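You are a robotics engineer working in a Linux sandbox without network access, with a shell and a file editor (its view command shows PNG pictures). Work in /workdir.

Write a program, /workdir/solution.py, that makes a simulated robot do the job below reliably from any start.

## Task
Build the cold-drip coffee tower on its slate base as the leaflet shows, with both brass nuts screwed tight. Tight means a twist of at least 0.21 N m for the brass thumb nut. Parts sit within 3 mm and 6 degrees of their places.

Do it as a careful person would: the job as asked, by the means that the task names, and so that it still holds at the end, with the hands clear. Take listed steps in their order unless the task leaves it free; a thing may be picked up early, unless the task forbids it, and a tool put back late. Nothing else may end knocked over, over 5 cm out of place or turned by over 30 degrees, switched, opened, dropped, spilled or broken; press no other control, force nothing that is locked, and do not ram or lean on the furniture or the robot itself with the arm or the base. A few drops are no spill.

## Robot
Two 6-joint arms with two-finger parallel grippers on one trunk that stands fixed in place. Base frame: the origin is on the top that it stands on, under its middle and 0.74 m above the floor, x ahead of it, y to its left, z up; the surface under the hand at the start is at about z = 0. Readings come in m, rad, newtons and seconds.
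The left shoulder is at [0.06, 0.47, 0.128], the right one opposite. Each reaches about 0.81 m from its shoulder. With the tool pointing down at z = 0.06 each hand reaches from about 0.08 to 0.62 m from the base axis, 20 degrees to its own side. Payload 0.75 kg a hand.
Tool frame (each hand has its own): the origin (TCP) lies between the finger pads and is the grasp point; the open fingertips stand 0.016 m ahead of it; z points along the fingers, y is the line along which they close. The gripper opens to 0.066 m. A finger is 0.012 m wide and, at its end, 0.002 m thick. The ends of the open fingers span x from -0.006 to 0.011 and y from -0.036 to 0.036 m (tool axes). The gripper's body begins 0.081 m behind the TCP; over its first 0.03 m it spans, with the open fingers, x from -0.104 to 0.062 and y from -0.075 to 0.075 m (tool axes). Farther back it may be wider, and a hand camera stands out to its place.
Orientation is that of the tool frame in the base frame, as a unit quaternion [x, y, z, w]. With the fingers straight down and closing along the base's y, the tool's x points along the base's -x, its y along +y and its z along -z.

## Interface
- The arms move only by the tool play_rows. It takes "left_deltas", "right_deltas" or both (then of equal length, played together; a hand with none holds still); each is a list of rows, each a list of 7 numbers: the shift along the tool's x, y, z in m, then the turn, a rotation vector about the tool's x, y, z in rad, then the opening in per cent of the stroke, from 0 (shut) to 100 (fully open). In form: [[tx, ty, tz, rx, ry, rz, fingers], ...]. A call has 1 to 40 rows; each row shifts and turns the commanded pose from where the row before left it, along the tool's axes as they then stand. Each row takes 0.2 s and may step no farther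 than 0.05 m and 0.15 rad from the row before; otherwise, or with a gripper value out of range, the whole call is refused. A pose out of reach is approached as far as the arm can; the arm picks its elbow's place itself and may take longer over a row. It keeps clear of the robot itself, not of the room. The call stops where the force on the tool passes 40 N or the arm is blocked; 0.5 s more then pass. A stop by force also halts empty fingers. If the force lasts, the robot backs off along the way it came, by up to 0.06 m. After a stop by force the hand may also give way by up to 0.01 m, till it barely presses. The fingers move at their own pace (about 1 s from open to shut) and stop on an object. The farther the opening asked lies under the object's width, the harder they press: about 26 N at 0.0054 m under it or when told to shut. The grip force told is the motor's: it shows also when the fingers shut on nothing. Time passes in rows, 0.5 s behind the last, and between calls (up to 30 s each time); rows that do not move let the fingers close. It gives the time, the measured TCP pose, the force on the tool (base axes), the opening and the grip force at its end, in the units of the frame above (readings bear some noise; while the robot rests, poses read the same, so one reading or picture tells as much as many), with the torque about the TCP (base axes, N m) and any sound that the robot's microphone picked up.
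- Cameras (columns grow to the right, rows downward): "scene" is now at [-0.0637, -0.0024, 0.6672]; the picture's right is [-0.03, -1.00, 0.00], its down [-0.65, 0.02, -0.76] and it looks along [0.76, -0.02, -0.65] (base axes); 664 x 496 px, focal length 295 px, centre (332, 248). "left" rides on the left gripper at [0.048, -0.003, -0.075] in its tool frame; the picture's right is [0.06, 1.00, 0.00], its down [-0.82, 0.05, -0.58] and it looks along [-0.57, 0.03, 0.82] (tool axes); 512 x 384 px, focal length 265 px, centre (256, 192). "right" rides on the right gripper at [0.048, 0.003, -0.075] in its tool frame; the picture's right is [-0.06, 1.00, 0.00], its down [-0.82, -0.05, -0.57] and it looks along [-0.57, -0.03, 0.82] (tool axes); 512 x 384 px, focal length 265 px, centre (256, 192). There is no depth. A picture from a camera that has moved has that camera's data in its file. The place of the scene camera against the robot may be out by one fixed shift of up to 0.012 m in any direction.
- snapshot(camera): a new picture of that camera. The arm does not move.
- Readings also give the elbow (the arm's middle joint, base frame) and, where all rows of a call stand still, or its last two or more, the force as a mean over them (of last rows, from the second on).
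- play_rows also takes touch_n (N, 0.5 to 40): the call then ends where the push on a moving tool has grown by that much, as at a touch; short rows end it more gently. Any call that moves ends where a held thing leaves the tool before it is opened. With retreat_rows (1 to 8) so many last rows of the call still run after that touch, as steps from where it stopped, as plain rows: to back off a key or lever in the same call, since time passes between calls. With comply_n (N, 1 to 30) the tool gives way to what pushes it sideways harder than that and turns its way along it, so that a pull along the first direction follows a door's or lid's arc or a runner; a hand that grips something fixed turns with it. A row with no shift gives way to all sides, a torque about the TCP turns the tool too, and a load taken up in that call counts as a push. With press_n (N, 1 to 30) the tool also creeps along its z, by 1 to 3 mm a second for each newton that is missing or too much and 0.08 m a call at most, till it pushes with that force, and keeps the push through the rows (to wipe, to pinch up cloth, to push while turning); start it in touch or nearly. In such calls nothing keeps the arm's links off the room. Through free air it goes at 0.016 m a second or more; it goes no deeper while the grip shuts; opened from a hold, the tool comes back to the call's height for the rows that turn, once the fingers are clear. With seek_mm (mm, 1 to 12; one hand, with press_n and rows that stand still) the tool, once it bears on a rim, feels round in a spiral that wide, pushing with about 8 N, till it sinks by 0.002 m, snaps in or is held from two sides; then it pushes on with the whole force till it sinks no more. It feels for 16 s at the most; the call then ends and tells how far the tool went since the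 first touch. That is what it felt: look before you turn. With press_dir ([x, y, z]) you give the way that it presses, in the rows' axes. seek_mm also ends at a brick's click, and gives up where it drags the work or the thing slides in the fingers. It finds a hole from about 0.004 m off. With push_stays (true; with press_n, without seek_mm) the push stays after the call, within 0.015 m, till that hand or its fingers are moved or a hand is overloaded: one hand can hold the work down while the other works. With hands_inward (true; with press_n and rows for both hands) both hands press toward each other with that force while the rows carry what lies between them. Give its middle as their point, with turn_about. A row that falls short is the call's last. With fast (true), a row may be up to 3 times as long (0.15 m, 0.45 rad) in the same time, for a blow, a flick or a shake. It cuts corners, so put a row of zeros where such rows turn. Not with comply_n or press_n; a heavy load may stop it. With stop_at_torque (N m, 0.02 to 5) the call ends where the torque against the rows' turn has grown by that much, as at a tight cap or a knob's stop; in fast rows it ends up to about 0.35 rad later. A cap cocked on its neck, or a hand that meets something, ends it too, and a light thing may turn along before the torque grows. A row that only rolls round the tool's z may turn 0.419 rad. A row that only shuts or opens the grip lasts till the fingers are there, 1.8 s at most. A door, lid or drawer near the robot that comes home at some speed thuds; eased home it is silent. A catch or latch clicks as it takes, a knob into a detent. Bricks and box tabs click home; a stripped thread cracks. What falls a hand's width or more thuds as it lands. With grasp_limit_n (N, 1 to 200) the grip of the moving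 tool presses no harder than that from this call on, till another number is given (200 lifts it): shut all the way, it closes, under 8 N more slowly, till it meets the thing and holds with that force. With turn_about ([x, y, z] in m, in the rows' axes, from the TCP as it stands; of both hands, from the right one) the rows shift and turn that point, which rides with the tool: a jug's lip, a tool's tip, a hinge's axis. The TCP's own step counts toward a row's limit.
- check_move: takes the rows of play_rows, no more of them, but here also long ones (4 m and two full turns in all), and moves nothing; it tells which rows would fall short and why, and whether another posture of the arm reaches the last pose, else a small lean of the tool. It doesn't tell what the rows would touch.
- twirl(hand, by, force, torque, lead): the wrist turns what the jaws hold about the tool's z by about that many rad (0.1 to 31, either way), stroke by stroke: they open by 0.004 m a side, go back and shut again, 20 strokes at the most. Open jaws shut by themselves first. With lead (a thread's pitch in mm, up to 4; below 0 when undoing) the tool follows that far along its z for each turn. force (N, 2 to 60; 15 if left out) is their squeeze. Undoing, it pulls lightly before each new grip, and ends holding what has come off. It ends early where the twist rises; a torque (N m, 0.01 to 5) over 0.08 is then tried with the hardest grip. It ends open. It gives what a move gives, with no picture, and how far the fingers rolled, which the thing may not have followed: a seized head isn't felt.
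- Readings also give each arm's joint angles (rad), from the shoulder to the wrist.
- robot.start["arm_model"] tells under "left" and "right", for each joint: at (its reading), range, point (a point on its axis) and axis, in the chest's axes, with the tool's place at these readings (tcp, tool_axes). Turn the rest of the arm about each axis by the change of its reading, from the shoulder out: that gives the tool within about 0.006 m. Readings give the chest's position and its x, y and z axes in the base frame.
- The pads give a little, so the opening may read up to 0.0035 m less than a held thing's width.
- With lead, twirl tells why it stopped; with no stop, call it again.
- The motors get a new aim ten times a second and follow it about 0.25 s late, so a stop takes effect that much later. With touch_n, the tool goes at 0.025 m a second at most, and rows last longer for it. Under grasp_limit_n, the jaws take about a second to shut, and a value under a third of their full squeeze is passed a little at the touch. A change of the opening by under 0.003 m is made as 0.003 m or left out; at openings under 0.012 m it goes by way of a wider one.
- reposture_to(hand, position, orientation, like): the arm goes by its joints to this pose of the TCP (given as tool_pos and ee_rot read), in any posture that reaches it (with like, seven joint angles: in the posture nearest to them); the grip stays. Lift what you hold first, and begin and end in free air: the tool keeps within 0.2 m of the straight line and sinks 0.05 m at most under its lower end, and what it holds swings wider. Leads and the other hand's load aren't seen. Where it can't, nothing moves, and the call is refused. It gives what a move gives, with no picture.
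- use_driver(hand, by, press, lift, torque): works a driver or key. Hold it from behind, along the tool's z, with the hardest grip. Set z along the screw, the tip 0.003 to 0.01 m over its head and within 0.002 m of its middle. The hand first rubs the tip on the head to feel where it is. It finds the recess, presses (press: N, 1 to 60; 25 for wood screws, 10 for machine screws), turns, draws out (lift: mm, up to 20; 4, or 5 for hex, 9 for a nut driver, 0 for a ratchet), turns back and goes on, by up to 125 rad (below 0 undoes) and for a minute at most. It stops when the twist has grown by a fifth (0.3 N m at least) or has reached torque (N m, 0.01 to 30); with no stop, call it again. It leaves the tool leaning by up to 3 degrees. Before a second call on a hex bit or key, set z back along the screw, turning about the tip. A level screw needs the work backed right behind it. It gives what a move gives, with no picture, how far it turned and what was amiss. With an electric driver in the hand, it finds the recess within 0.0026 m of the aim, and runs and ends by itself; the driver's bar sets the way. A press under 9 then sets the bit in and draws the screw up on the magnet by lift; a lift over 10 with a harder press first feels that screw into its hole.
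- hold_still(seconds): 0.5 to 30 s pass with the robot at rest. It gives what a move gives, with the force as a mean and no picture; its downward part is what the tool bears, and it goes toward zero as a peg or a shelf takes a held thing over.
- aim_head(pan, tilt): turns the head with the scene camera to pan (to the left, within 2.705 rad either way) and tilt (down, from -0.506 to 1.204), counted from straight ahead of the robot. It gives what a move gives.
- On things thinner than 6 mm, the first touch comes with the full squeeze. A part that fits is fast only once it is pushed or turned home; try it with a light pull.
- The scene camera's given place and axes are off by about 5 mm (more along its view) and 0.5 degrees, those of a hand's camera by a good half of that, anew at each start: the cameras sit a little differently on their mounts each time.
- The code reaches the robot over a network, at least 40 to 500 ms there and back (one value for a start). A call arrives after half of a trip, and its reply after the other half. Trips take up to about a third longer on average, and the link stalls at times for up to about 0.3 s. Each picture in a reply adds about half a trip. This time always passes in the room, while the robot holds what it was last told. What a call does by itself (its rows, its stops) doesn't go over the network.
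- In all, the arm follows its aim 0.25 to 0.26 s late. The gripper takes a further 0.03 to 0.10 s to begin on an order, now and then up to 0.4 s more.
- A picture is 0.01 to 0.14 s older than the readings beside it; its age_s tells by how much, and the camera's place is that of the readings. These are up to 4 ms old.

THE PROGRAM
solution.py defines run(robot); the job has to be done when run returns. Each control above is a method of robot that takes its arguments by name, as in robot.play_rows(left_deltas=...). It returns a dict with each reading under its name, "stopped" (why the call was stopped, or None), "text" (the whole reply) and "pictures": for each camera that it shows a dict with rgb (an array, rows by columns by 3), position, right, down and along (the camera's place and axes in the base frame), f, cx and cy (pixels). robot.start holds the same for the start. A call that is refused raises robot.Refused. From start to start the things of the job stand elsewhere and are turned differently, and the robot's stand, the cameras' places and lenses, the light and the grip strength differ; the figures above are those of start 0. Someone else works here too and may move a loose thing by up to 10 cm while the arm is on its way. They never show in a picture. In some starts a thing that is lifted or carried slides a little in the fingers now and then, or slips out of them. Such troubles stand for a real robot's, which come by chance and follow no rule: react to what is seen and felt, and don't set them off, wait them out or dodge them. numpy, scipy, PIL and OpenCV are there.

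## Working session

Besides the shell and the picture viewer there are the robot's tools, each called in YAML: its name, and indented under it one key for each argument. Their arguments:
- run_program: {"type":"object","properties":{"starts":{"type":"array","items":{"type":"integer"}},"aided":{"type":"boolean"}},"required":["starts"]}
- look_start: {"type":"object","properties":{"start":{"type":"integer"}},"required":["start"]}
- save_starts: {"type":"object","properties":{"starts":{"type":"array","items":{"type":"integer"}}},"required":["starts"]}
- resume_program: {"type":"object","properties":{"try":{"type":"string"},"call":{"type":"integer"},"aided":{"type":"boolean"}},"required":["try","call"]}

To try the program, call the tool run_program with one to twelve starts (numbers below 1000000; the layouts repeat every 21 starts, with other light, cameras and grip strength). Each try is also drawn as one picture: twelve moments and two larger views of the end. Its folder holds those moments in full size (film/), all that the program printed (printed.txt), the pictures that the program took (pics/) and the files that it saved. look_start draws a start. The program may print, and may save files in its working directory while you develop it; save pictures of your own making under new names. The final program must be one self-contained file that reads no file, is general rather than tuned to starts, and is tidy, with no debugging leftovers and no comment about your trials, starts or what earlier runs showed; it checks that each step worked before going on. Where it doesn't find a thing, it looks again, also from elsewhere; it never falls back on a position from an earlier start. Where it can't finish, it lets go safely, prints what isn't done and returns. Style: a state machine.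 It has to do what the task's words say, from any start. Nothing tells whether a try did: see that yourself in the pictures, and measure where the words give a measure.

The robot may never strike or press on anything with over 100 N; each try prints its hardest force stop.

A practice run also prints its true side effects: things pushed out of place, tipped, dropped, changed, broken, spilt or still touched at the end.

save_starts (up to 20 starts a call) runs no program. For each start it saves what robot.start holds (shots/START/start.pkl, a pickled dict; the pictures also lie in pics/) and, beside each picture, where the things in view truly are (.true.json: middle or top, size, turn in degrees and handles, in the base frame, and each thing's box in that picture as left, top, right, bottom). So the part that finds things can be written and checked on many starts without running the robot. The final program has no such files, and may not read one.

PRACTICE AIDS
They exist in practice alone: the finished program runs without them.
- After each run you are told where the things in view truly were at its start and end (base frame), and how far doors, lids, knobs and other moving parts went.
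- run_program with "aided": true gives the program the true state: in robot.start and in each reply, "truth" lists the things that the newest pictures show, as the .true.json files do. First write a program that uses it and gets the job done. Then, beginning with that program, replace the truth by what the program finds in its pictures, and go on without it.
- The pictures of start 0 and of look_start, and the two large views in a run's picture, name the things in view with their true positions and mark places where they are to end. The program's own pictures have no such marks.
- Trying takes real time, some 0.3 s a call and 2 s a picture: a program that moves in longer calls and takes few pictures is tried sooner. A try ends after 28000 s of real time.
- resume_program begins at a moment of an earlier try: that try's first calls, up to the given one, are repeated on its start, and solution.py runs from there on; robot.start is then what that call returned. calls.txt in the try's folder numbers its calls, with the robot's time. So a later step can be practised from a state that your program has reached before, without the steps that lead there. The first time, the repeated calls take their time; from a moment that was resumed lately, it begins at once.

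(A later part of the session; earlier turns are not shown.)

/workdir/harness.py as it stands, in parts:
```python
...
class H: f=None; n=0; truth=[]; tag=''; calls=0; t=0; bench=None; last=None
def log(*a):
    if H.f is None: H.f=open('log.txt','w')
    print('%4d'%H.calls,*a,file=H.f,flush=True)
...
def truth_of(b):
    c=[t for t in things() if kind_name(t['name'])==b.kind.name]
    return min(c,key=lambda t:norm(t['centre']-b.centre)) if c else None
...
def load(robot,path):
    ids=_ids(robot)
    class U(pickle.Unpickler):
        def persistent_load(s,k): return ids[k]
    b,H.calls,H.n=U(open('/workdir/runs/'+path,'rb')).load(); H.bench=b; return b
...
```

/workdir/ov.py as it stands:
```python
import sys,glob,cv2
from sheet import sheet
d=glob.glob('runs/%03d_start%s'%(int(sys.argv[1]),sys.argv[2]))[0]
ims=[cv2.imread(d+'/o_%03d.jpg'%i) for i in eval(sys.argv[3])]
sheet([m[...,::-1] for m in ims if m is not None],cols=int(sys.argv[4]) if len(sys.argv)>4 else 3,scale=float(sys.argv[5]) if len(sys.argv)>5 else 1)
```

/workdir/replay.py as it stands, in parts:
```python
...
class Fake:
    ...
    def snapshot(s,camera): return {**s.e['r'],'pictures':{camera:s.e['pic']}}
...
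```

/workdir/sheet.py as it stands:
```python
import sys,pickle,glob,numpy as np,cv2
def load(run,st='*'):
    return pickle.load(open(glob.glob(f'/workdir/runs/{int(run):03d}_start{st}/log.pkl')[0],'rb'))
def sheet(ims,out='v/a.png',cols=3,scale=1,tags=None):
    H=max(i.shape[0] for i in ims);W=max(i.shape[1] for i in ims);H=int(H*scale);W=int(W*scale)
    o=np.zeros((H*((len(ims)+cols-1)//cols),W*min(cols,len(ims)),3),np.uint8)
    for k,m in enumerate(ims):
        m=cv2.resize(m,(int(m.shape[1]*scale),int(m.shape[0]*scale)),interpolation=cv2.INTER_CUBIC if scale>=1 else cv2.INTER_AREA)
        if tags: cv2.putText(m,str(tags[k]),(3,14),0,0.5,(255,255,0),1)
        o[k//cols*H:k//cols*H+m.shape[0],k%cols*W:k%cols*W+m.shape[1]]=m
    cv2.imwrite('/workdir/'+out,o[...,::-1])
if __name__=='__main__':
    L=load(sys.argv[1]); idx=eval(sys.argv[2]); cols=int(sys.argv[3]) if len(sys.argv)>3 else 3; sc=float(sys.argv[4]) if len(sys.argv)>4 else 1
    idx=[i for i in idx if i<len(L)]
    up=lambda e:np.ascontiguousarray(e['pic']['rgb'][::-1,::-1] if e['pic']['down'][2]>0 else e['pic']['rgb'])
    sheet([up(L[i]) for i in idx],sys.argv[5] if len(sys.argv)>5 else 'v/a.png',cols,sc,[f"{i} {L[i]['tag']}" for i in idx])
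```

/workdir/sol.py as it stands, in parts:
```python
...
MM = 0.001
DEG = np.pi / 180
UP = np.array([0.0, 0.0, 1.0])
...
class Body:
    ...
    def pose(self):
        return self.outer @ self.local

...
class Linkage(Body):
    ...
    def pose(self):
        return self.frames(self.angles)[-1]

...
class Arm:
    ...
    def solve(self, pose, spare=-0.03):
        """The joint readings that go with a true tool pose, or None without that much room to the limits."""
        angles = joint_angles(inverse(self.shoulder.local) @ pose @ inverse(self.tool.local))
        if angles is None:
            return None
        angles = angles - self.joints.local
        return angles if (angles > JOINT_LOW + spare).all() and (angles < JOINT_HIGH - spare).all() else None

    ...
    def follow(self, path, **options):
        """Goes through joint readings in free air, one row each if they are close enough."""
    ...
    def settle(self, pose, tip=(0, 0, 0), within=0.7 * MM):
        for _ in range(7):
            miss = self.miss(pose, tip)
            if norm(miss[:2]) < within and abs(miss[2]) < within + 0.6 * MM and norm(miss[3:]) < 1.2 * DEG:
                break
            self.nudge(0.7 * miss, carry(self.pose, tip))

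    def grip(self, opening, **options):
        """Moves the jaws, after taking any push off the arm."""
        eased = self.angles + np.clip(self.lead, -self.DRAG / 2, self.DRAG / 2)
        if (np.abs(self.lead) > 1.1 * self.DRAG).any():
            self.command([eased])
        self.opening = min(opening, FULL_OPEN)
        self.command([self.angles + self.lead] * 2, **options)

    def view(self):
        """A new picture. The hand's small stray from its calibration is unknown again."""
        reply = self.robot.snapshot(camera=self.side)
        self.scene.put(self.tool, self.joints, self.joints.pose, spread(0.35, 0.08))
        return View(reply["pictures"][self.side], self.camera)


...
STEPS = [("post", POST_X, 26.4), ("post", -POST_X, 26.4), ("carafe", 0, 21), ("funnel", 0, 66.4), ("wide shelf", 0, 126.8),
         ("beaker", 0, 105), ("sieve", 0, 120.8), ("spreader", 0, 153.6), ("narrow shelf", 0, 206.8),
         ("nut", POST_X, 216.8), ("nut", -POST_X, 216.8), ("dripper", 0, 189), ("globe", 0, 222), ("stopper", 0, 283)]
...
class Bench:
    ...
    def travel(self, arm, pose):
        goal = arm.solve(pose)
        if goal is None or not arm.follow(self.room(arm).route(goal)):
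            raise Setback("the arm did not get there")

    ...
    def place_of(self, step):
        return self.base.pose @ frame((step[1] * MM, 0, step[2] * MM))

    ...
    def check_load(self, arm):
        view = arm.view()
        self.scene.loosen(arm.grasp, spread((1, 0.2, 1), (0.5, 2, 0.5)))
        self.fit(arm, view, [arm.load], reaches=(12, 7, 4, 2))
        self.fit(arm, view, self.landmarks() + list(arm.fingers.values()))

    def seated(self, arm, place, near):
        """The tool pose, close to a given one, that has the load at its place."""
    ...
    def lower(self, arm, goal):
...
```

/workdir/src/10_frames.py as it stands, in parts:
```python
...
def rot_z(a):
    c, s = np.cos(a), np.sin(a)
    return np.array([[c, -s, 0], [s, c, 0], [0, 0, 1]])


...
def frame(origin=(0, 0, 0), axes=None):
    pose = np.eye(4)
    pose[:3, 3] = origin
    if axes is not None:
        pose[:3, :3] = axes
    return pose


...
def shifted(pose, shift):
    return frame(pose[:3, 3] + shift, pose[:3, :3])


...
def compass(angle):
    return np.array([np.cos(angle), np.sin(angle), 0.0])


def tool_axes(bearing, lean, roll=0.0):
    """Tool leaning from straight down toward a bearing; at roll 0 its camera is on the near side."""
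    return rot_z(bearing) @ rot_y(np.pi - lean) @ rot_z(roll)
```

```bash
cd /workdir; grep -h "=====\|RESULT\|STATE nut\|MOVED" runs/017_start{9,10,16}/log.txt | sed "s/'size.*'yaw/'yaw/; s/'name': //" | cut -c1-200; sed -n 19,75p runs/017_start16/log.txt | cut -c1-180
```

```text
  23 ===== ('post', 65.0, 26.4) right  1.3 b  -3 l 23 r0 q3 1.99 q4 -0.15 q5 0.43  1.0 b  17 l 66 r1 q3 1.33 q4 -1.46 q5 0.49 0.1 s
  59 RESULT [ 0.6  0.3  0.3  0.2 -0.5 -0.7] {'cherry post', 'centre': [0.554, -0.001, 0.119], 'yaw': -73.0, 'tilt': 0, 'foot_top_z': [0.008, 0.23]}
  59 ===== ('post', -65.0, 26.4) right  1.0 b  -3 l 23 r0 q3 1.94 q4 -0.23 q5 0.47  0.5 b 108 l 66 r1 q3 1.46 q4  1.33 q5 1.13 0.1 s
  93 RESULT [-0.1  1.2 -0.8 -0.1 -0.   0.1] {'cherry post', 'centre': [0.431, -0.041, 0.119], 'yaw': 18.0, 'tilt': 0, 'foot_top_z': [0.008, 0.23]}
  93 ===== ('carafe', 0, 21) left  1.6 b-150 l 50 r1 q3 1.15 q4 -0.73 q5 1.77  1.4 b -71 l 50 r1 q3 1.29 q4 -0.88 q5 0.54 2.1 s
 126 RESULT [-0.   1.  -2.2  1.2  0.3 -0.1] {'amber glass carafe', 'centre': [0.492, -0.021, 0.052], 'yaw': -37.0, 'tilt': 0, 'foot_top_z': [0.021, 0.084]}
 126 ===== ('funnel', 0, 66.4) left  1.5 b -90 l 50 r1 q3 1.39 q4 -1.05 q5 1.06  2.7 b -71 l 50 r1 q3 1.29 q4 -0.86 q5 0.55 0.7 s
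 160 RESULT [ 0.6  0.9  0.4 -0.7 -0.5 -0. ] {'china funnel', 'centre': [0.493, -0.02, 0.083], 'yaw': -157.0, 'tilt': 0, 'foot_top_z': [0.068, 0.098]}
 160 ===== ('wide shelf', 0, 126.8) right  1.2 b  -3 l 35 r0 q3 2.17 q4 -0.92 q5 0.39  0.8 b  17 l 35 r0 q3 1.40 q4 -0.45 q5 0.83 0.1 s
 273 RESULT [ 0.3  0.4  0.2  0.  -0.1 -0.1] {'wide tower shelf', 'centre': [0.493, -0.021, 0.132], 'yaw': -162.0, 'tilt': 0, 'foot_top_z': [0.127, 0.137]}
 273 ===== ('beaker', 0, 105) left  2.0 b-150 l 50 r1 q3 1.51 q4 -0.58 q5 1.71  1.7 b -72 l 50 r1 q3 1.20 q4 -0.71 q5 0.67 0.8 s
 313 RESULT [-0.6  0.1 -0.2 -0.   0.4  0. ] {'glass brewing beaker', 'centre': [0.492, -0.021, 0.128], 'yaw': 175.0, 'tilt': 0, 'foot_top_z': [0.105, 0.151]}
 313 ===== ('sieve', 0, 120.8) left  0.7 b-120 l 42 r1 q3 1.43 q4 -0.69 q5 1.47  1.9 b -72 l 42 r1 q3 1.00 q4 -0.47 q5 0.88 0.6 s
 346 RESULT [-0.9 -0.6  0.6  0.   0.5  0.1] {'steel coffee sieve', 'centre': [0.492, -0.023, 0.141], 'yaw': 144.0, 'tilt': 0, 'foot_top_z': [0.121, 0.161]}
 346 ===== ('spreader', 0, 153.6) left  1.6 b -45 l 42 r1 q3 1.17 q4 -0.44 q5 0.48  0.7 b -71 l 42 r1 q3 0.96 q4 -0.46 q5 0.92 0.3 s
 390 RESULT [ 0.1 -1.  -1.1 -0.2 -1.2 -0. ] {'drip spreader', 'centre': [0.492, -0.022, 0.166], 'yaw': 43.0, 'tilt': 0, 'foot_top_z': [0.154, 0.179]}
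 390 ===== ('narrow shelf', 0, 206.8) right  0.8 b  -3 l 35 r0 q3 1.87 q4 -0.76 q5 0.54  0.9 b  18 l 35 r0 q3 1.04 q4 -0.35 q5 1.10 0.1 s
 429 RESULT [ 0.8 -0.3  0.3  0.4 -0.  -0.3] {'narrow tower shelf', 'centre': [0.493, -0.022, 0.212], 'yaw': -162.0, 'tilt': 0, 'foot_top_z': [0.207, 0.217]}
 429 ===== ('nut', 65.0, 216.8) left  0.7 b  29 l 50 r0 q3 1.36 q4  1.02 q5 0.95  1.1 b -41 l 50 r0 q3 0.84 q4  0.01 q5 0.79 0.3 s
 453 STATE nut call 453
  23 ===== ('post', 65.0, 26.4) right  1.0 b  12 l 23 r0 q3 1.67 q4  0.10 q5 0.63  0.7 b  76 l 66 r1 q3 1.12 q4  1.32 q5 0.59 0.1 s
  60 RESULT [ 0.4  1.7 -1.2  0.2 -0.1  0.2] {'cherry post', 'centre': [0.512, 0.065, 0.119], 'yaw': -14.0, 'tilt': 0, 'foot_top_z': [0.008, 0.23]}
  60 ===== ('post', -65.0, 26.4) right  0.8 b  12 l 23 r0 q3 1.70 q4  0.03 q5 0.61  0.7 b  76 l 66 r1 q3 1.69 q4  1.61 q5 0.73 0.0 s
 119 RESULT [ 0.2  1.5 -1.3 -0.2 -0.   0.1] {'cherry post', 'centre': [0.481, -0.061, 0.119], 'yaw': -14.0, 'tilt': 0, 'foot_top_z': [0.008, 0.23]}
 119 ===== ('carafe', 0, 21) left  1.2 b   0 l 50 r1 q3 2.47 q4  1.45 q5 0.72  1.5 b -13 l 50 r1 q3 1.27 q4  0.99 q5 0.71 1.8 s
 147 RESULT [-0.5  0.6 -1.6  0.3  0.9 -0. ] {'amber glass carafe', 'centre': [0.496, 0.002, 0.052], 'yaw': 96.0, 'tilt': 0, 'foot_top_z': [0.021, 0.084]}
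 147 ===== ('funnel', 0, 66.4) left  1.2 b -45 l 42 r0 q3 0.87 q4 -0.21 q5 0.60  3.6 b -13 l 42 r0 q3 1.12 q4  0.70 q5 0.83 0.4 s
 185 RESULT [ 0.6 -1.1  0.8 -0.3 -1.1 -0. ] {'china funnel', 'centre': [0.497, 0.001, 0.083], 'yaw': 165.0, 'tilt': 0, 'foot_top_z': [0.068, 0.098]}
    t0=time.time(); taking,putting=b.plan(part,b.place_of(step)); log('=====',step,taking.arm.side,desc(taking),desc(putting),'%.1f s'%(time.time()-t0))
  23 ===== ('post', 65.0, 26.4) right  1.7 b   0 l 31 r1 q3 1.93 q4 -0.40 q5 0.33  1.0 b  29 l 58 r0 q3 1.06 q4 -0.75 q5 0.37 0.1 s
 130 RESULT [ 1.2 -0.5  1.4 -0.4 -1.4  1.1] {'cherry post', 'centre': [0.703, 0.055, 0.015], 'yaw': -67.0, 'tilt': 101, 'foot_top_z': [-0.016, 0.047]}
 130 ===== ('post', -65.0, 26.4) right  0.8 b   0 l 23 r0 q3 1.72 q4 -0.27 q5 0.59  0.8 b 119 l 66 r1 q3 0.88 q4  1.10 q5 1.51 0.1 s
 173 RESULT [-0.9  1.1 -1.5 -0.1 -0.2  0.4] {'cherry post', 'centre': [0.478, -0.062, 0.119], 'yaw': 30.0, 'tilt': 0, 'foot_top_z': [0.008, 0.23]}
 173 ===== ('carafe', 0, 21) left  0.6 b-120 l 50 r1 q3 1.26 q4 -0.83 q5 1.37  1.3 b -60 l 50 r1 q3 1.16 q4 -0.53 q5 0.43 1.6 s
 209 RESULT [ 0.1  0.8 -0.8  2.7  0.6 -0. ] {'amber glass carafe', 'centre': [0.534, -0.03, 0.052], 'yaw': 89.0, 'tilt': 0, 'foot_top_z': [0.021, 0.084]}
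 209 ===== ('funnel', 0, 66.4) left  0.9 b   0 l 57 r0 q3 1.70 q4  1.65 q5 0.59  2.2 b -60 l 57 r0 q3 1.23 q4 -0.89 q5 0.33 0.5 s
 243 RESULT [ 1.  -0.8  2.2  0.7 -0.7  0.1] {'china funnel', 'centre': [0.535, -0.03, 0.083], 'yaw': 36.0, 'tilt': 0, 'foot_top_z': [0.068, 0.098]}
 243 ===== ('wide shelf', 0, 126.8) right  1.0 b   0 l 35 r0 q3 2.01 q4 -0.89 q5 0.42  1.1 b  30 l 35 r0 q3 1.37 q4 -0.32 q5 0.74 0.1 s
 295 RESULT [ 0.8 -1.9 -1.4 -1.2  0.  -0.3] {'wide tower shelf', 'centre': [0.538, -0.03, 0.119], 'yaw': -152.0, 'tilt': 13, 'foot_top_z': [0.096, 0.142]}
 295 ===== ('beaker', 0, 105) left  1.5 b -75 l 50 r1 q3 2.33 q4 -1.40 q5 0.74  1.5 b -60 l 50 r1 q3 1.05 q4 -0.39 q5 0.58 0.6 s
 331 RESULT [ 2.3 -2.4  1.  -1.2  1.2 -0.1] {'glass brewing beaker', 'centre': [0.538, -0.028, 0.13], 'yaw': -81.0, 'tilt': 3, 'foot_top_z': [0.105, 0.155]}
 331 ===== ('sieve', 0, 120.8) left  0.6 b -75 l 50 r1 q3 1.97 q4 -0.96 q5 1.10  1.5 b -60 l 50 r1 q3 1.04 q4 -0.37 q5 0.61 0.5 s
 450 RESULT [ 0.8  2.2 -0.2 -0.2 -0.3  0. ] {'steel coffee sieve', 'centre': [0.506, 0.074, 0.023], 'yaw': -160.0, 'tilt': 79, 'foot_top_z': [-0.015, 0.06]}
 450 ===== ('spreader', 0, 153.6) left  1.5 b   0 l 42 r1 q3 0.79 q4  0.61 q5 0.75  1.2 b -30 l 42 r1 q3 0.75 q4  0.36 q5 0.91 0.1 s
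 491 RESULT [ 0.5  0.2  0.2 -0.1  0.7  0. ] {'drip spreader', 'centre': [0.543, -0.025, 0.142], 'yaw': -143.0, 'tilt': 63, 'foot_top_z': [0.11, 0.175]}
 491 ===== ('narrow shelf', 0, 206.8) right  0.8 b   0 l 35 r0 q3 1.70 q4 -0.77 q5 0.58  1.0 b  29 l 35 r0 q3 0.93 q4 -0.25 q5 1.08 0.1 s
 594 RESULT [ 0.5  0.7 -0.3  0.7 -0.3 -0.3] {'narrow tower shelf', 'centre': [0.664, -0.205, -0.735], 'yaw': -22.0, 'tilt': 180, 'foot_top_z': [-0.74, -0.73]}
    t0=time.time(); taking,putting=b.plan(part,b.place_of(step)); log('=====',step,taking.arm.side,desc(taking),desc(putting),'%.1f s'%(time.time()-t0))
  23 STATE 0 call 23
  23 ===== ('post', 65.0, 26.4) right  1.7 b   0 l 31 r1 q3 1.93 q4 -0.40 q5 0.33  1.0 b  29 l 58 r0 q3 1.06 q4 -0.75 q5 0.37 0.1 s
  27 fit 11 sup 0.88 len 2138
  27 fit 11 sup 0.91 len 703 | 0.91 post tilt 89.9 err [-0.6 -0.3  0.1] ttilt 90
  29 fit 12 sup 0.91 len 864 | 0.91 post tilt 89.7 err [-0.6 -0.3 -0.1] ttilt 90
  32 grip 0.0 -> 18.9 force 26.6
  34 fit 13 sup 0.85 len 748 | 0.85 post tilt 89.3 err [-1.   0.   0.2] ttilt 90 grasp [-0.1 -0.3  0.3  2.6 -0.2  0.8]
  34 fit 13 sup 0.84 len 1514
  36 fit 14 sup 0.81 len 727 | 0.81 post tilt 1.2 err [0.4 0.7 3.4] ttilt 1 grasp [-0.5 -0.3 -0.2  2.1 -0.6  0.6]
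  36 fit 14 sup 0.87 len 348
  38 fit 15 sup 0.80 len 727 | 0.80 post tilt 0.4 err [1.  1.1 2.7] ttilt 1 grasp [-0.9 -0.3  0.2  1.6 -0.9  0.4]
  38 fit 15 sup 0.85 len 356
  39    nudge 0.0 [-1.  -1.7 -2.3 -0.2  0.1 -0.4] did [-2.2 -2.5 -3.7] z 29.9 F [-5.  -7.   0.9] lead [-2.9 11.2  4.9  0.4 -5.6 -3.4]
  40    nudge 0.0 [ 0.6  0.1  0.3 -0.  -0.5  0. ] did [-0.  -0.  -0.3] z 29.6 F [-5.8 -6.7  0.9] lead [-2.8 10.9  4.8 -5.  -7.8 -4. ]
  41    nudge 0.0 [ 0.6  0.1  0.5  0.  -0.5  0. ] did [ 1.  -1.2 -0.3] z 29.3 F [-5.5 -7.3  0.5] lead [ -2.6  10.3   4.    1.7 -10.3  -7.6]
  42    nudge 0.0 [-0.1  1.   0.7  0.2 -0.3  0. ] did [-0.2  0.6  0.3] z 29.6 F [-3.3 -3.8 -3. ] lead [  2.   -8.5   6.3  -8.2 -12.4   9.1]
  43    nudge 0.0 [ 0.   0.6  0.5  0.4 -0.2 -0.3] did [-0.2  0.6  0. ] z 29.6 F [-3.2 -4.  -2.5] lead [  2.   -9.    6.1  -6.3 -13.5   1.7]
  44    nudge 4.0 [ 0.1  0.1 -0.   0.1 -0.3 -0. ] did [ 1.4  1.5 -0.4] z 29.2 F [-4.5 -7.   0.6] lead [  2.2   8.2  12.7 -11.1 -12.3  10.8]
  45    nudge 4.0 [-0.6 -0.6 -0.  -0.  -0.1 -0.2] did [ 1.3  1.4 -0. ] z 29.2 F [1.7 1.9 3.8] lead [ 2.5  9.  18.7 -7.9 -7.8  5.4]
  46    nudge 4.0 [-1.3 -1.4 -0.  -0.2  0.1 -0.1] did [-0.1  0.1 -0.1] z 29.1 F [-0.1  1.1  7.2] lead [  3.1  11.9  23.9 -15.3   3.2  14.3]
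  48 fit 16 sup 0.77 len 741 | 0.77 post tilt 0.6 err [0.6 1.4 2.2] ttilt 1 grasp [-1.  -0.3  0.2  1.3 -1.8  0.6]
  48 fit 16 sup 0.84 len 356
  49    nudge 0.0 [-0.2 -0.9  0.9 -0.4 -0.1 -0. ] did [ 0.9 -1.3  1.1] z 30.3 F [ 3.   1.8 -4.3] lead [  1.6 -12.2  -4.5  15.2   3.8 -18.3]
  50    nudge 0.0 [-0.8 -0.   0.1 -0.2  0.2  0.1] did [ 0.  -0.   0.1] z 30.4 F [ 3.7  3.3 -2.8] lead [  1.9 -12.5  -4.9  20.    6.8 -20.2]
  51    nudge 0.0 [-0.9  0.   0.  -0.1  0.2  0. ] did [-0.5  0.9  0.2] z 30.6 F [ 6.   7.1 -4.7] lead [  1.  -13.   -5.1  27.2  10.2 -28.2]
  52    nudge 0.0 [-0.5 -0.6 -0.1 -0.2  0.3  0.1] did [-2.3 -1.6 -1.2] z 29.4 F [ 2.1  2.1 -3.8] lead [  1.8 -11.8  -5.    4.7   4.4   5.1]
  53    nudge 0.0 [ 1.1  0.5  0.7  0.4  0.  -0.3] did [1.  1.5 1.3] z 30.8 F [ 3.6  5.1 -3.5] lead [ -2.9 -11.9  -4.6  15.   -1.7 -13.7]
  54    nudge 0.0 [ 0.4 -0.5 -0.2 -0.1  0.   0.1] did [ 2.  -0.6  1.1] z 31.8 F [ 6.4  7.8 -3.3] lead [ -3.2 -12.2  -3.3   5.3   2.2  -7.7]
  55    nudge 0.0 [-1.  -0.1 -1.   0.2  0.5 -0.2] did [-0.4 -0.5 -0.1] z 31.7 F [ 8.7  9.1 -3.3] lead [ -3.6 -11.1   3.   14.6   1.5  -7.3]
  56    nudge 4.0 [-0.5  0.2 -0.   0.1  0.2  0. ] did [ 0.7  0.1 -0.7] z 30.9 F [3.6 5.1 0.8] lead [-3.4 10.7  5.7  2.7 -2.7  0.8]
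  57    nudge 4.0 [-0.8  0.1 -0.   0.   0.3  0.1] did [ 1.4 -0.7 -0.3] z 30.7 F [3.2 3.  2. ] lead [  1.6  13.8   8.7  16.2  -5.8 -15.4]
  58    nudge 4.0 [-1.6  0.5 -0.  -0.1  0.5  0.3] did [-0.   0.5 -1.1] z 29.5 F [1.9 2.7 2.5] lead [ 2.5 16.6 10.3  3.8 -4.7 -2.2]
  60 fit 17 sup 0.83 len 735 | 0.83 post tilt 0.4 err [1.  0.3 2. ] ttilt 1 grasp [-1.  -0.3  0.2  1.  -2.1  0.5]
  60 fit 17 sup 0.85 len 359
  61    nudge 0.0 [ 0.3 -0.4 -1.8  0.   0.3 -0.2] did [1.1 0.8 0.4] z 33.4 F [5.3 5.9 0.1] lead [-1.7  8.   5.1  1.8  3.4 -0.2]
  62    nudge 0.0 [-0.5 -1.  -2.1 -0.3  0.3 -0.1] did [-1.   0.2 -0.6] z 32.8 F [-0.9 -0.7 -1. ] lead [ -1.    9.1   6.3 -11.5   5.7  11.2]
  63    nudge 0.0 [ 0.2 -1.1 -1.7 -0.4  0.1 -0.2] did [ 0.3 -2.8 -2.7] z 30.0 F [-1.2 -1.6 -0.6] lead [-0.3 10.4 -0.  -2.7  7.  -2.5]
  64    nudge 0.0 [-0.   0.8  0.3 -0.2 -0.1  0.1] did [ 0.6 -1.2 -0. ] z 30.0 F [-4.3 -3.8 -1.4] lead [ 2.4 10.7  0.1 -0.5 -6.1  2. ]
  65    nudge 0.0 [-0.4  1.6  0.3  0.1  0.1 -0. ] did [-0.7  0.6 -0.4] z 29.6 F [-4.  -5.1 -2.1] lead [ 3.2 10.6  0.1 -3.4 -9.6  8.2]
  66    nudge 0.0 [ 0.1  1.2  0.6  0.  -0.  -0.1] did [0.9 3.8 2.2] z 31.8 F [-1.1 -1.3  0.1] lead [ 3.8 10.6  0.3 -3.4  1.1  0.7]
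  67    nudge 0.0 [-0.5 -1.4 -1.  -0.7  0.1 -0.1] did [ 0.9 -1.2 -0. ] z 31.8 F [-1.   0.3 -1.4] lead [ 4.4 10.6  0.4 -1.   7.9  5. ]
  68    nudge 4.0 [-0.8 -0.4 -0.  -0.2  0.3 -0.3] did [0.5 0.  0.4] z 32.3 F [0.6 1.  2. ] lead [ 4.8 13.7 10.3 -3.8 -6.   6.8]
  69    nudge 4.0 [-1.  -0.5 -0.  -0.3  0.3 -0.1] did [-0.2  0.9 -1.5] z 30.7 F [2.3 3.1 2.6] lead [ 4.1 16.7  8.9  3.9  1.   1.2]
  70    nudge 4.0 [-0.9 -0.9 -0.  -0.4  0.4 -0.2] did [ 0.3  0.1 -1.2] z 29.5 F [1.  1.4 2.7] lead [ 4.1 19.4  9.   5.8  3.4 -5.4]
  72 fit 18 sup 0.79 len 744 | 0.79 post tilt 0.4 err [0.6 0.6 3.1] ttilt 1 grasp [-0.9 -0.3  0.1  0.8 -2.3  0.3]
  72 fit 18 sup 0.85 len 357
  73    nudge 0.0 [-0.6  0.6 -4.7 -0.2  0.3 -0.1] did [-0.8  3.1 -0. ] z 37.1 F [-4.4 -3.7 -0.3] lead [-1.4 14.9  7.1 -8.8  2.5  7.6]
  74    nudge 0.0 [ 0.  -1.6 -4.7 -0.7  0.1 -0.3] did [-1.5 -2.6 -4. ] z 33.1 F [-6.  -5.4 -0.7] lead [ -1.8  16.9   5.6 -16.5  -2.7  17.4]
  75    nudge 0.0 [ 1.   0.2 -1.9 -0.2 -0.1 -0.4] did [ 2.4  0.  -1.3] z 31.8 F [0.8 0.7 1.2] lead [ -0.4  14.2   8.7 -14.9  -0.8  17.5]
  76    nudge 0.0 [-0.6  0.2 -1.  -0.3  0.1 -0.4] did [-1.2 -1.1 -2.7] z 29.1 F [-6.1 -7.3  1.7] lead [  2.3  14.3   4.5 -15.3   1.4  17.6]
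  77    nudge 0.0 [ 0.2  1.   0.9 -0.2 -0.2 -0.3] did [0.4 0.4 0.5] z 29.6 F [-5.  -4.6  0.1] lead [  2.9  14.1  -3.7 -12.3  -3.5   8.8]
  78    nudge 0.0 [-0.1  0.7  0.6 -0.4 -0.2 -0.1] did [ 1.6 -0.1  1.1] z 30.7 F [-4.1 -5.   1.2] lead [ 4.3 14.2 -4.4 -5.5  0.3  7.3]
  79    nudge 0.0 [-1.2  0.7 -0.2 -0.3  0.2 -0.2] did [-0.8  1.2  0.1] z 30.8 F [-4.4 -3.9 -0.4] lead [ 5.6 14.  -3.5 -0.8  3.5  2.1]
  80    nudge 4.0 [-0.4 -0.1 -0.  -0.4 -0.  -0.1] did [0.4 1.9 0.5] z 31.3 F [0.5 0.1 1.8] lead [ 6.3 17.1  8.5 -9.   0.7  3.7]
  81    nudge 4.0 [-0.6 -1.1 -0.  -0.7  0.1 -0.1] did [-0.1  0.  -2.1] z 29.3 F [3.2 2.3 3.4] lead [ 3.6 18.  10.7  2.  -1.5 -1.8]
  82    nudge 4.0 [-0.6 -1.1 -0.  -0.4  0.3 -0.2] did [ 1.   1.1 -0.1] z 29.2 F [-1.6 -3.   5.1] lead [ 4.1 20.9 12.1  0.5  7.7 -0.4]
  84 fit 19 sup 0.81 len 744 | 0.81 post tilt 0.1 err [0.3 0.7 3.4] ttilt 1 grasp [-1.2 -0.3  0.3  0.9 -2.4  0.4]
```

```bash
cd /workdir && awk '$1>=168 && $1<=273' runs/017_start9/log.txt | cut -c1-150 | awk 'NR<14 || (NR>30 && NR<46) || (NR>66 && NR<80) || NR>100'; python3 ov.py 17 9 "[67,68,69,70,71,72,73,74]" 4 0.9; ls runs/017_start9/o_* | tail -1
```

```text
 168 fit 40 sup 0.83 len 941 | 0.83 wide shelf tilt 0.1 err [-0.6  0.   0.4] ttilt 0
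 171 grip 0.0 -> 31.2 force 25.2
 173 fit 41 sup 0.80 len 870 | 0.80 wide shelf tilt 0.4 err [-1.2 -0.3  1.1] ttilt 1 grasp [-0.5  0.  -0.3 -0.4 -0.2 -0.3]
 173 fit 41 sup 0.85 len 1111
 175 fit 42 sup 0.77 len 877 | 0.77 wide shelf tilt 0.8 err [-0.6  0.3  0.2] ttilt 1 grasp [-0.4  0.  -0.4 -0.5 -0.3 -0.2]
 175 fit 42 sup 0.82 len 1022 | 0.93 base tilt 0.0 err [-0.2 -0.1  1. ] ttilt 0
 177 fit 43 sup 0.79 len 873 | 0.79 wide shelf tilt 0.1 err [-0.1  0.2  1. ] ttilt 0 grasp [-0.4  0.  -0.5 -0.5 -0.2 -0.2]
 177 fit 43 sup 0.82 len 1036 | 0.94 base tilt 0.0 err [-0.1 -0.1  1. ] ttilt 0
 178    nudge 0.0 [-0.7 -0.2 -3.  -0.1 -0.1  0.2] did [-0.8 -1.9 -7.1] z 231.3 F [-3.8 -4.7 -1.7] lead [-0.7  8.2  4.   0.5 -5.6  1.8]
 179    nudge 0.0 [-0.1  1.1  2.   0.5 -0.7  0.2] did [1.1 1.6 4.1] z 235.3 F [3.4 5.  2. ] lead [ 2.3 -7.9  1.3 -0.1 -3.9  3.4]
 180    nudge 0.0 [-0.9 -0.  -0.9  0.2 -0.3  0.1] did [-1.   0.1 -2.4] z 232.9 F [5.5 8.1 2.2] lead [ 3.  -8.  -0.5 -0.7  5.1  2.2]
 181    nudge 4.0 [-0.1 -0.1 -0.   0.2 -0.4  0.1] did [-0.   0.2 -6.1] z 226.8 F [ 7.5 10.9  4.2] lead [  3.8 -11.2   3.9  -4.8  -2.1   3.5]
 182    nudge 4.0 [-0.1 -0.2 -0.   0.2 -0.5  0.1] did [ 0.  0. -5.] z 221.9 F [ 7.1 11.4  3.8] lead [  3.7 -13.1   4.   -4.4  -2.1   4.4]
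 200 fit 44 sup 0.82 len 1026 | 0.94 base tilt 0.0 err [ 0.1 -0.2  1. ] ttilt 0
 201    nudge 0.0 [ 0.7 -0.  -3.2 -0.1 -0.   0. ] did [ 0.9 -0.4 -1.8] z 236.8 F [-1.4 -1.   1.9] lead [-1.3 11.4  7.3  3.9 -5.  -3.7]
 202    nudge 0.0 [ 0.   0.2 -1.9 -0.  -0.1  0.1] did [ 0.7  0.3 -0.2] z 236.6 F [0.9 1.1 3.9] lead [-0.9 12.2  7.8  5.5 -2.2 -5. ]
 203    nudge 0.0 [-0.5  0.  -1.7 -0.1 -0.   0. ] did [-1.  -0.4 -3.9] z 232.7 F [1.2 2.1 3.3] lead [-1.4 12.6  0.7  7.2  3.   2.7]
 204    nudge 0.0 [ 0.2  0.3  1.   0.4 -0.2 -0.3] did [ 2.1 -0.3  1.5] z 234.2 F [4.1 6.4 0.8] lead [-0.2 -8.2 -3.9  4.8  1.7  2.6]
 205    nudge 0.0 [-1.2  0.5 -0.1  0.2  0.2 -0.1] did [-0.2  0.4  0.1] z 234.3 F [ 5.   5.2 -0.1] lead [ 2.1 -8.4 -4.9  8.3  5.3  3.4]
 206    nudge 0.0 [-1.1  0.2 -0.2  0.1  0.2 -0.1] did [-1.6  0.6 -1.5] z 232.8 F [ 1.4  1.2 -2.8] lead [ 3.6 -8.6 -5.8  0.8  6.2  5.5]
 207    nudge 0.0 [ 0.  -0.3  0.9 -0.  -0.2 -0.1] did [ 0.3 -0.7  0.5] z 233.3 F [ 2.7  2.  -1.3] lead [ 3.8 -8.7 -6.5  0.2  5.5  6.8]
 208    nudge 4.0 [-0.1  0.2 -0.   0.1 -0.1 -0.1] did [ 0.6  1.1 -2.6] z 230.7 F [4.6 7.5 3. ] lead [  4.  -11.5  10.9  -1.6  -2.9   8.8]
 209    nudge 4.0 [-0.5 -0.4 -0.   0.  -0.  -0.1] did [-0.2 -0.4 -5.6] z 225.1 F [ 7.  10.1  2.8] lead [  4.4 -13.6  10.5  -1.7  -3.2  10.8]
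 210    nudge 4.0 [-0.4 -0.2 -0.   0.1 -0.1 -0.1] did [-0.1 -0.3 -6.7] z 218.4 F [ 7.8 11.2  2.8] lead [  5.1 -15.6   6.   -1.6  -0.3  11.4]
 211    nudge 4.0 [-0.3 -0.  -0.   0.2 -0.2 -0.1] did [-0.4  0.7 -2.1] z 216.2 F [ 7.5 10.1  2.9] lead [  3.9 -15.9  11.2  -0.9  -4.2  13.3]
 212    nudge 4.0 [-0.1 -0.4 -0.   0.2 -0.1 -0.1] did [-0.3 -1.1 -3.7] z 212.5 F [5.7 8.9 1.7] lead [  4.5 -15.4  12.6  -4.3  -7.4   6.1]
 213    nudge 4.0 [ 0.   0.2 -0.   0.  -0.2  0.2] did [ 0.4  0.9 -5.7] z 206.8 F [ 7.6 10.4  2.6] lead [  4.6 -16.7   7.7  -2.7   0.4   6.3]
 214    nudge 4.0 [-0.2 -0.3 -0.   0.1 -0.2  0.1] did [-0.3  0.1 -2.8] z 203.9 F [ 7.  12.   2.7] lead [  4.8 -14.6   7.3  -3.7  -0.   12.4]
 236    nudge 0.0 [ 0.8 -0.   1.4  0.3 -0.4  0.1] did [ 1.6 -1.1  3.3] z 235.3 F [-1.5 -4.3 -4.9] lead [-2.1 -8.   1.  -2.7 -6.7 -1. ]
 237    nudge 0.0 [-0.4  0.8 -0.9  0.2 -0.1  0.3] did [0.3 1.8 0.7] z 236.0 F [1.8 3.9 2.8] lead [-2.1  7.7  4.5  3.4 -1.8 -0.1]
 238    nudge 0.0 [-0.6 -0.5 -1.3  0.1  0.   0.1] did [-0.3 -0.4 -0.3] z 235.7 F [0.  1.  1.2] lead [-2.5  8.1  5.4  5.3  2.3 -0.3]
 239    nudge 4.0 [-0.2 -0.1 -0.   0.1 -0.   0.1] did [-0.5 -0.  -5.7] z 230.0 F [6.3 9.6 3.4] lead [ -2.6 -10.2   6.2  -3.   -4.2   3.8]
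 240    nudge 4.0 [-0.  -0.1 -0.   0.2 -0.1  0.1] did [-0.3  0.1 -5.8] z 224.2 F [ 5.9 10.7  3.4] lead [ -2.5 -12.1   5.5  -5.1  -4.8   5.7]
 241    nudge 4.0 [ 0.2 -0.2 -0.   0.3 -0.2  0. ] did [ 0.4  0.5 -4.3] z 220.0 F [ 6.9 10.7  3.7] lead [ -2.2 -14.2   7.8  -6.6  -4.3   8.1]
 242    nudge 4.0 [-0.  -0.5 -0.   0.3 -0.2  0. ] did [ 0.5 -0.4 -0.8] z 219.1 F [5.7 9.  3.6] lead [ -2.6 -15.6  19.   -5.6 -12.2   6.7]
 243    nudge 4.0 [-0.3 -0.3 -0.   0.2 -0.2  0.2] did [-0.2 -0.8 -7.1] z 212.0 F [ 6.7 10.5  3.3] lead [ -2.3 -17.6  14.2  -5.  -11.    5.3]
 244    nudge 4.0 [-0.1  0.1 -0.   0.4 -0.3  0.2] did [-0.2  0.  -5.8] z 206.3 F [ 6.8 11.5  3. ] lead [ -2.5 -18.5  10.   -3.2  -8.8   6.4]
 245    nudge 4.0 [-0.1  0.1 -0.   0.5 -0.3  0.2] did [ 0.4  0.6 -2.1] z 204.2 F [ 7.2 10.6  2.6] lead [ -2.4 -19.2  16.1  -3.1 -11.4   7.7]
 246    nudge 4.0 [-0.3 -0.2 -0.   0.4 -0.2  0.2] did [ 0.  -0.6 -5.2] z 199.0 F [ 7.1 11.   2.6] lead [ -1.8 -20.1  14.   -2.2 -10.5   7.4]
 247    nudge 4.0 [-0.3  0.1 -0.   0.4 -0.3  0.2] did [-0.7  0.  -3.9] z 195.1 F [ 6.4 10.5  2.5] lead [ -0.1 -19.7  13.    0.9 -11.5   4. ]
 248    nudge 4.0 [ 0.   0.1 -0.   0.4 -0.3  0.3] did [-0.3  0.8 -2.5] z 192.5 F [6.8 9.7 2.8] lead [ -1.3 -20.   17.8  -2.3 -15.    6.2]
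 273 fit 46 sup 0.82 len 1352 | 0.92 base tilt 0.0 err [ 0.2 -0.3  1. ] ttilt 0
 273 fit 46 sup 0.86 len 613 | 0.86 wide shelf tilt 0.1 err [0.6 0.1 0. ] ttilt 0
 273 RESULT [ 0.3  0.4  0.2  0.  -0.1 -0.1] {'name': 'wide tower shelf', 'centre': [0.493, -0.021, 0.132], 'size': [0.162, 0.066, 0.01], 'yaw': -162.0
 273 STATE 5 call 273
 273 ===== ('beaker', 0, 105) left  2.0 b-150 l 50 r1 q3 1.51 q4 -0.58 q5 1.71  1.7 b -72 l 50 r1 q3 1.20 q4 -0.71 q5 0.67 0.8 s
runs/017_start9/o_081.jpg[ WARN:0@0.011] global loadsave.cpp:275 findDecoder imread_('runs/017_start9/o_069.jpg'): can't open/read file: check file path/integrity
```

View /workdir/v/a.png

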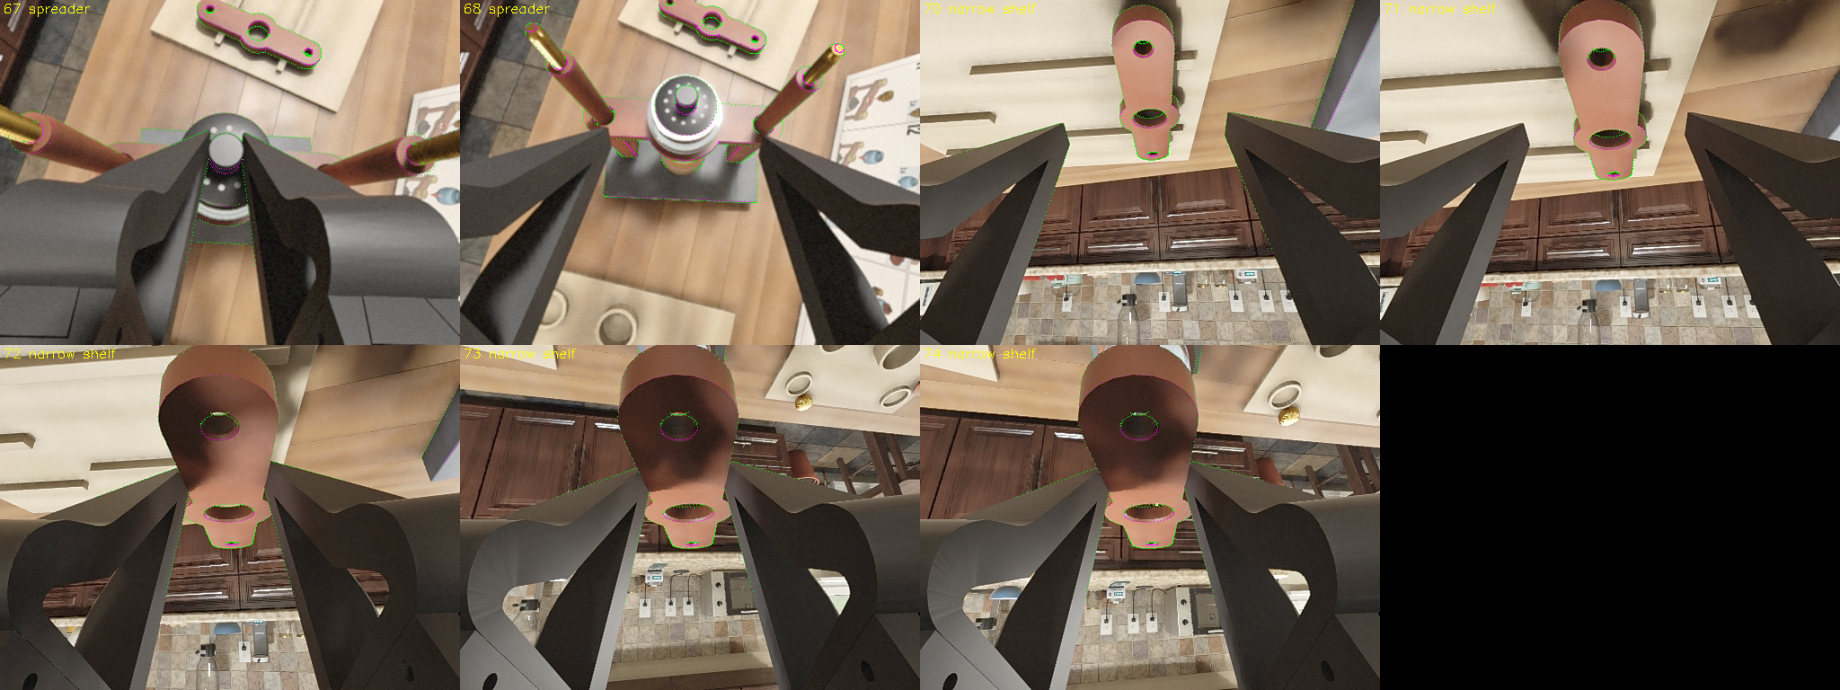

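```bash
cd /workdir
cat > solution.py <<'EOF'
import sys; sys.path.insert(0,'/workdir')
from harness import *
def spun(pose,c,a): return frame(c,rot_z(a))@frame(-c)@pose
def span(arm,pose,c):
    out=[]
    for s in (1,-1):
        k=0
        while k<14 and arm.solve(spun(pose,c,s*(k+1)*5*DEG),0.03) is not None: k+=1
        out.append(s*k*5*DEG)
    return out
def arc(arm,pose,c,a,b,dz=0,**o):
    n=int(abs(b-a)/(3*DEG))+1
    return arm.follow([arm.solve(shifted(spun(pose,c,a+(b-a)*k/n),UP*dz*k/n)) for k in range(1,n+1)],**o)
@guarded
def run(robot):
    b=load(robot,'017_start9/state_nut.pkl'); arm=b.arms[0]; nut=arm.load; step=STEPS[9]; H.tag='nut'
    def tell(s):
        robot.snapshot(camera='scene'); t=truth_of(nut); log(s,'est',nut.pose[:3,3]*1e3,'true',t['centre'],t['yaw'],t['tilt'],t['foot_top_z'],'F',arm.reply['left_force'],'T',arm.reply['left_wrist_torque'],'base',truth_of(b.base)['centre'],truth_of(b.base)['yaw'])
    place=b.place_of(step); c=place[:3,3]
    eye=b.arms[1]; b.travel(eye,frame(c+compass(-2.3)*.09-UP*.03,tool_axes(-2.3+np.pi,105*DEG,2.8)))
    hi,lo=span(arm,arm.pose,c); log('span',hi/DEG,lo/DEG)
    arc(arm,arm.pose,c,0,hi); b.check_load(arm); tell('hover'); eye.view()
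    goal=b.seated(arm,place,arm.pose); left=b.lower(arm,goal); log('left',left); tell('down'); eye.view()
    p0=shifted(goal,UP*left); sw=lo-hi+5*DEG
    for k in range(5):
        arc(arm,p0,c,0,sw,-1*MM); tell('turned'); eye.view()
        arm.grip(40*MM); tell('open')
        arc(arm,p0,c,sw,0); arm.settle(p0); tell('back')
        arm.grip(0); tell('shut')
    arm.grip(40*MM)
EOF
```

```text
(no output)
```

resume_program:
  try: "017_start9"
  call: 453
  aided: true

```text
start 9: the program ran to its end; ended at 647 s after 0 calls; force stops 0; side effects: cd nut0 is still touched; picture: runs/018_start9/film.png
truly, at the start (base frame, m): slate tower base middle [0.493, -0.021, 0.013], turned -162.0 degrees; cherry post middle [0.502, -0.411, 0.026], turned 86.0 degrees; cherry post middle [0.505, -0.361, 0.026], turned 86.0 degrees; wide tower shelf middle [0.516, -0.292, 0.021], turned 176.0 degrees; narrow tower shelf middle [0.521, -0.212, 0.021], turned 176.0 degrees; amber glass carafe middle [0.406, 0.165, 0.04], turned -115.0 degrees; china funnel middle [0.548, 0.191, 0.023], turned -175.0 degrees; glass brewing beaker middle [0.389, 0.286, 0.032], turned 97.0 degrees; steel coffee sieve middle [0.478, 0.297, 0.029], turned 97.0 degrees; drip spreader middle [0.628, 0.108, 0.013], turned 70.0 degrees; brass dripper middle [0.436, 0.43, 0.03], turned -88.0 degrees; blue water globe middle [0.377, 0.383, 0.043], turned 97.0 degrees; cherry globe stopper middle [0.512, 0.429, 0.021], turned -93.0 degrees; brass thumb nut middle [0.598, 0.239, 0.017], turned 21.0 degrees; brass thumb nut middle [0.443, 0.37, 0.017], turned 156.0 degrees; coffee tower leaflet middle [0.196, -0.018, 0.133], turned 95.0 degrees
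truly, at the end (base frame, m): slate tower base middle [0.493, -0.021, 0.013], turned -162.0 degrees; cherry post middle [0.554, -0.001, 0.119], turned -72.0 degrees; cherry post middle [0.431, -0.042, 0.119], turned 18.0 degrees; wide tower shelf middle [0.492, -0.022, 0.132], turned -162.0 degrees; narrow tower shelf middle [0.493, -0.022, 0.212], turned -162.0 degrees; amber glass carafe middle [0.492, -0.021, 0.052], turned -41.0 degrees; china funnel middle [0.492, -0.022, 0.083], turned -153.0 degrees; glass brewing beaker middle [0.492, -0.022, 0.128], turned 176.0 degrees; steel coffee sieve middle [0.492, -0.023, 0.141], turned 144.0 degrees; drip spreader middle [0.492, -0.023, 0.166], turned 43.0 degrees; brass dripper middle [0.436, 0.43, 0.03], turned -88.0 degrees; blue water globe middle [0.377, 0.383, 0.043], turned 97.0 degrees; cherry globe stopper middle [0.512, 0.429, 0.021], turned -93.0 degrees; brass thumb nut middle [0.558, -0.003, 0.248], turned -50.0 degrees; brass thumb nut middle [0.443, 0.37, 0.017], turned 156.0 degrees; small red t-shirt middle [0.564, -0.699, 0.039], its own corners (two of the hem, then the upper outer ends) [[0.609, -0.688, 0.007], [0.567, -0.686, 0.005], [0.51, -0.632, 0.005], [0.596, -0.798, 0.005]], the middle of its top edge [0.513, -0.719, 0.011], 20% lying open
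me(c+compass(-2.3)*.09-UP*.03,tool_axes(-2.3+np.pi,105*DEG,2.8)))
                   ~~~~~~~~^^^^^^^^^^^^^^^^^^^^^^^^^^^^^^^^^^^^^^^^^^^^^^^^^^^^^^^^^^^^^^^^^^^^^^^^^
  File "/workdir/sol.py", line 1147, in travel
    raise Setback("the arm did not get there")
sol.Setback: the arm did not get there
```

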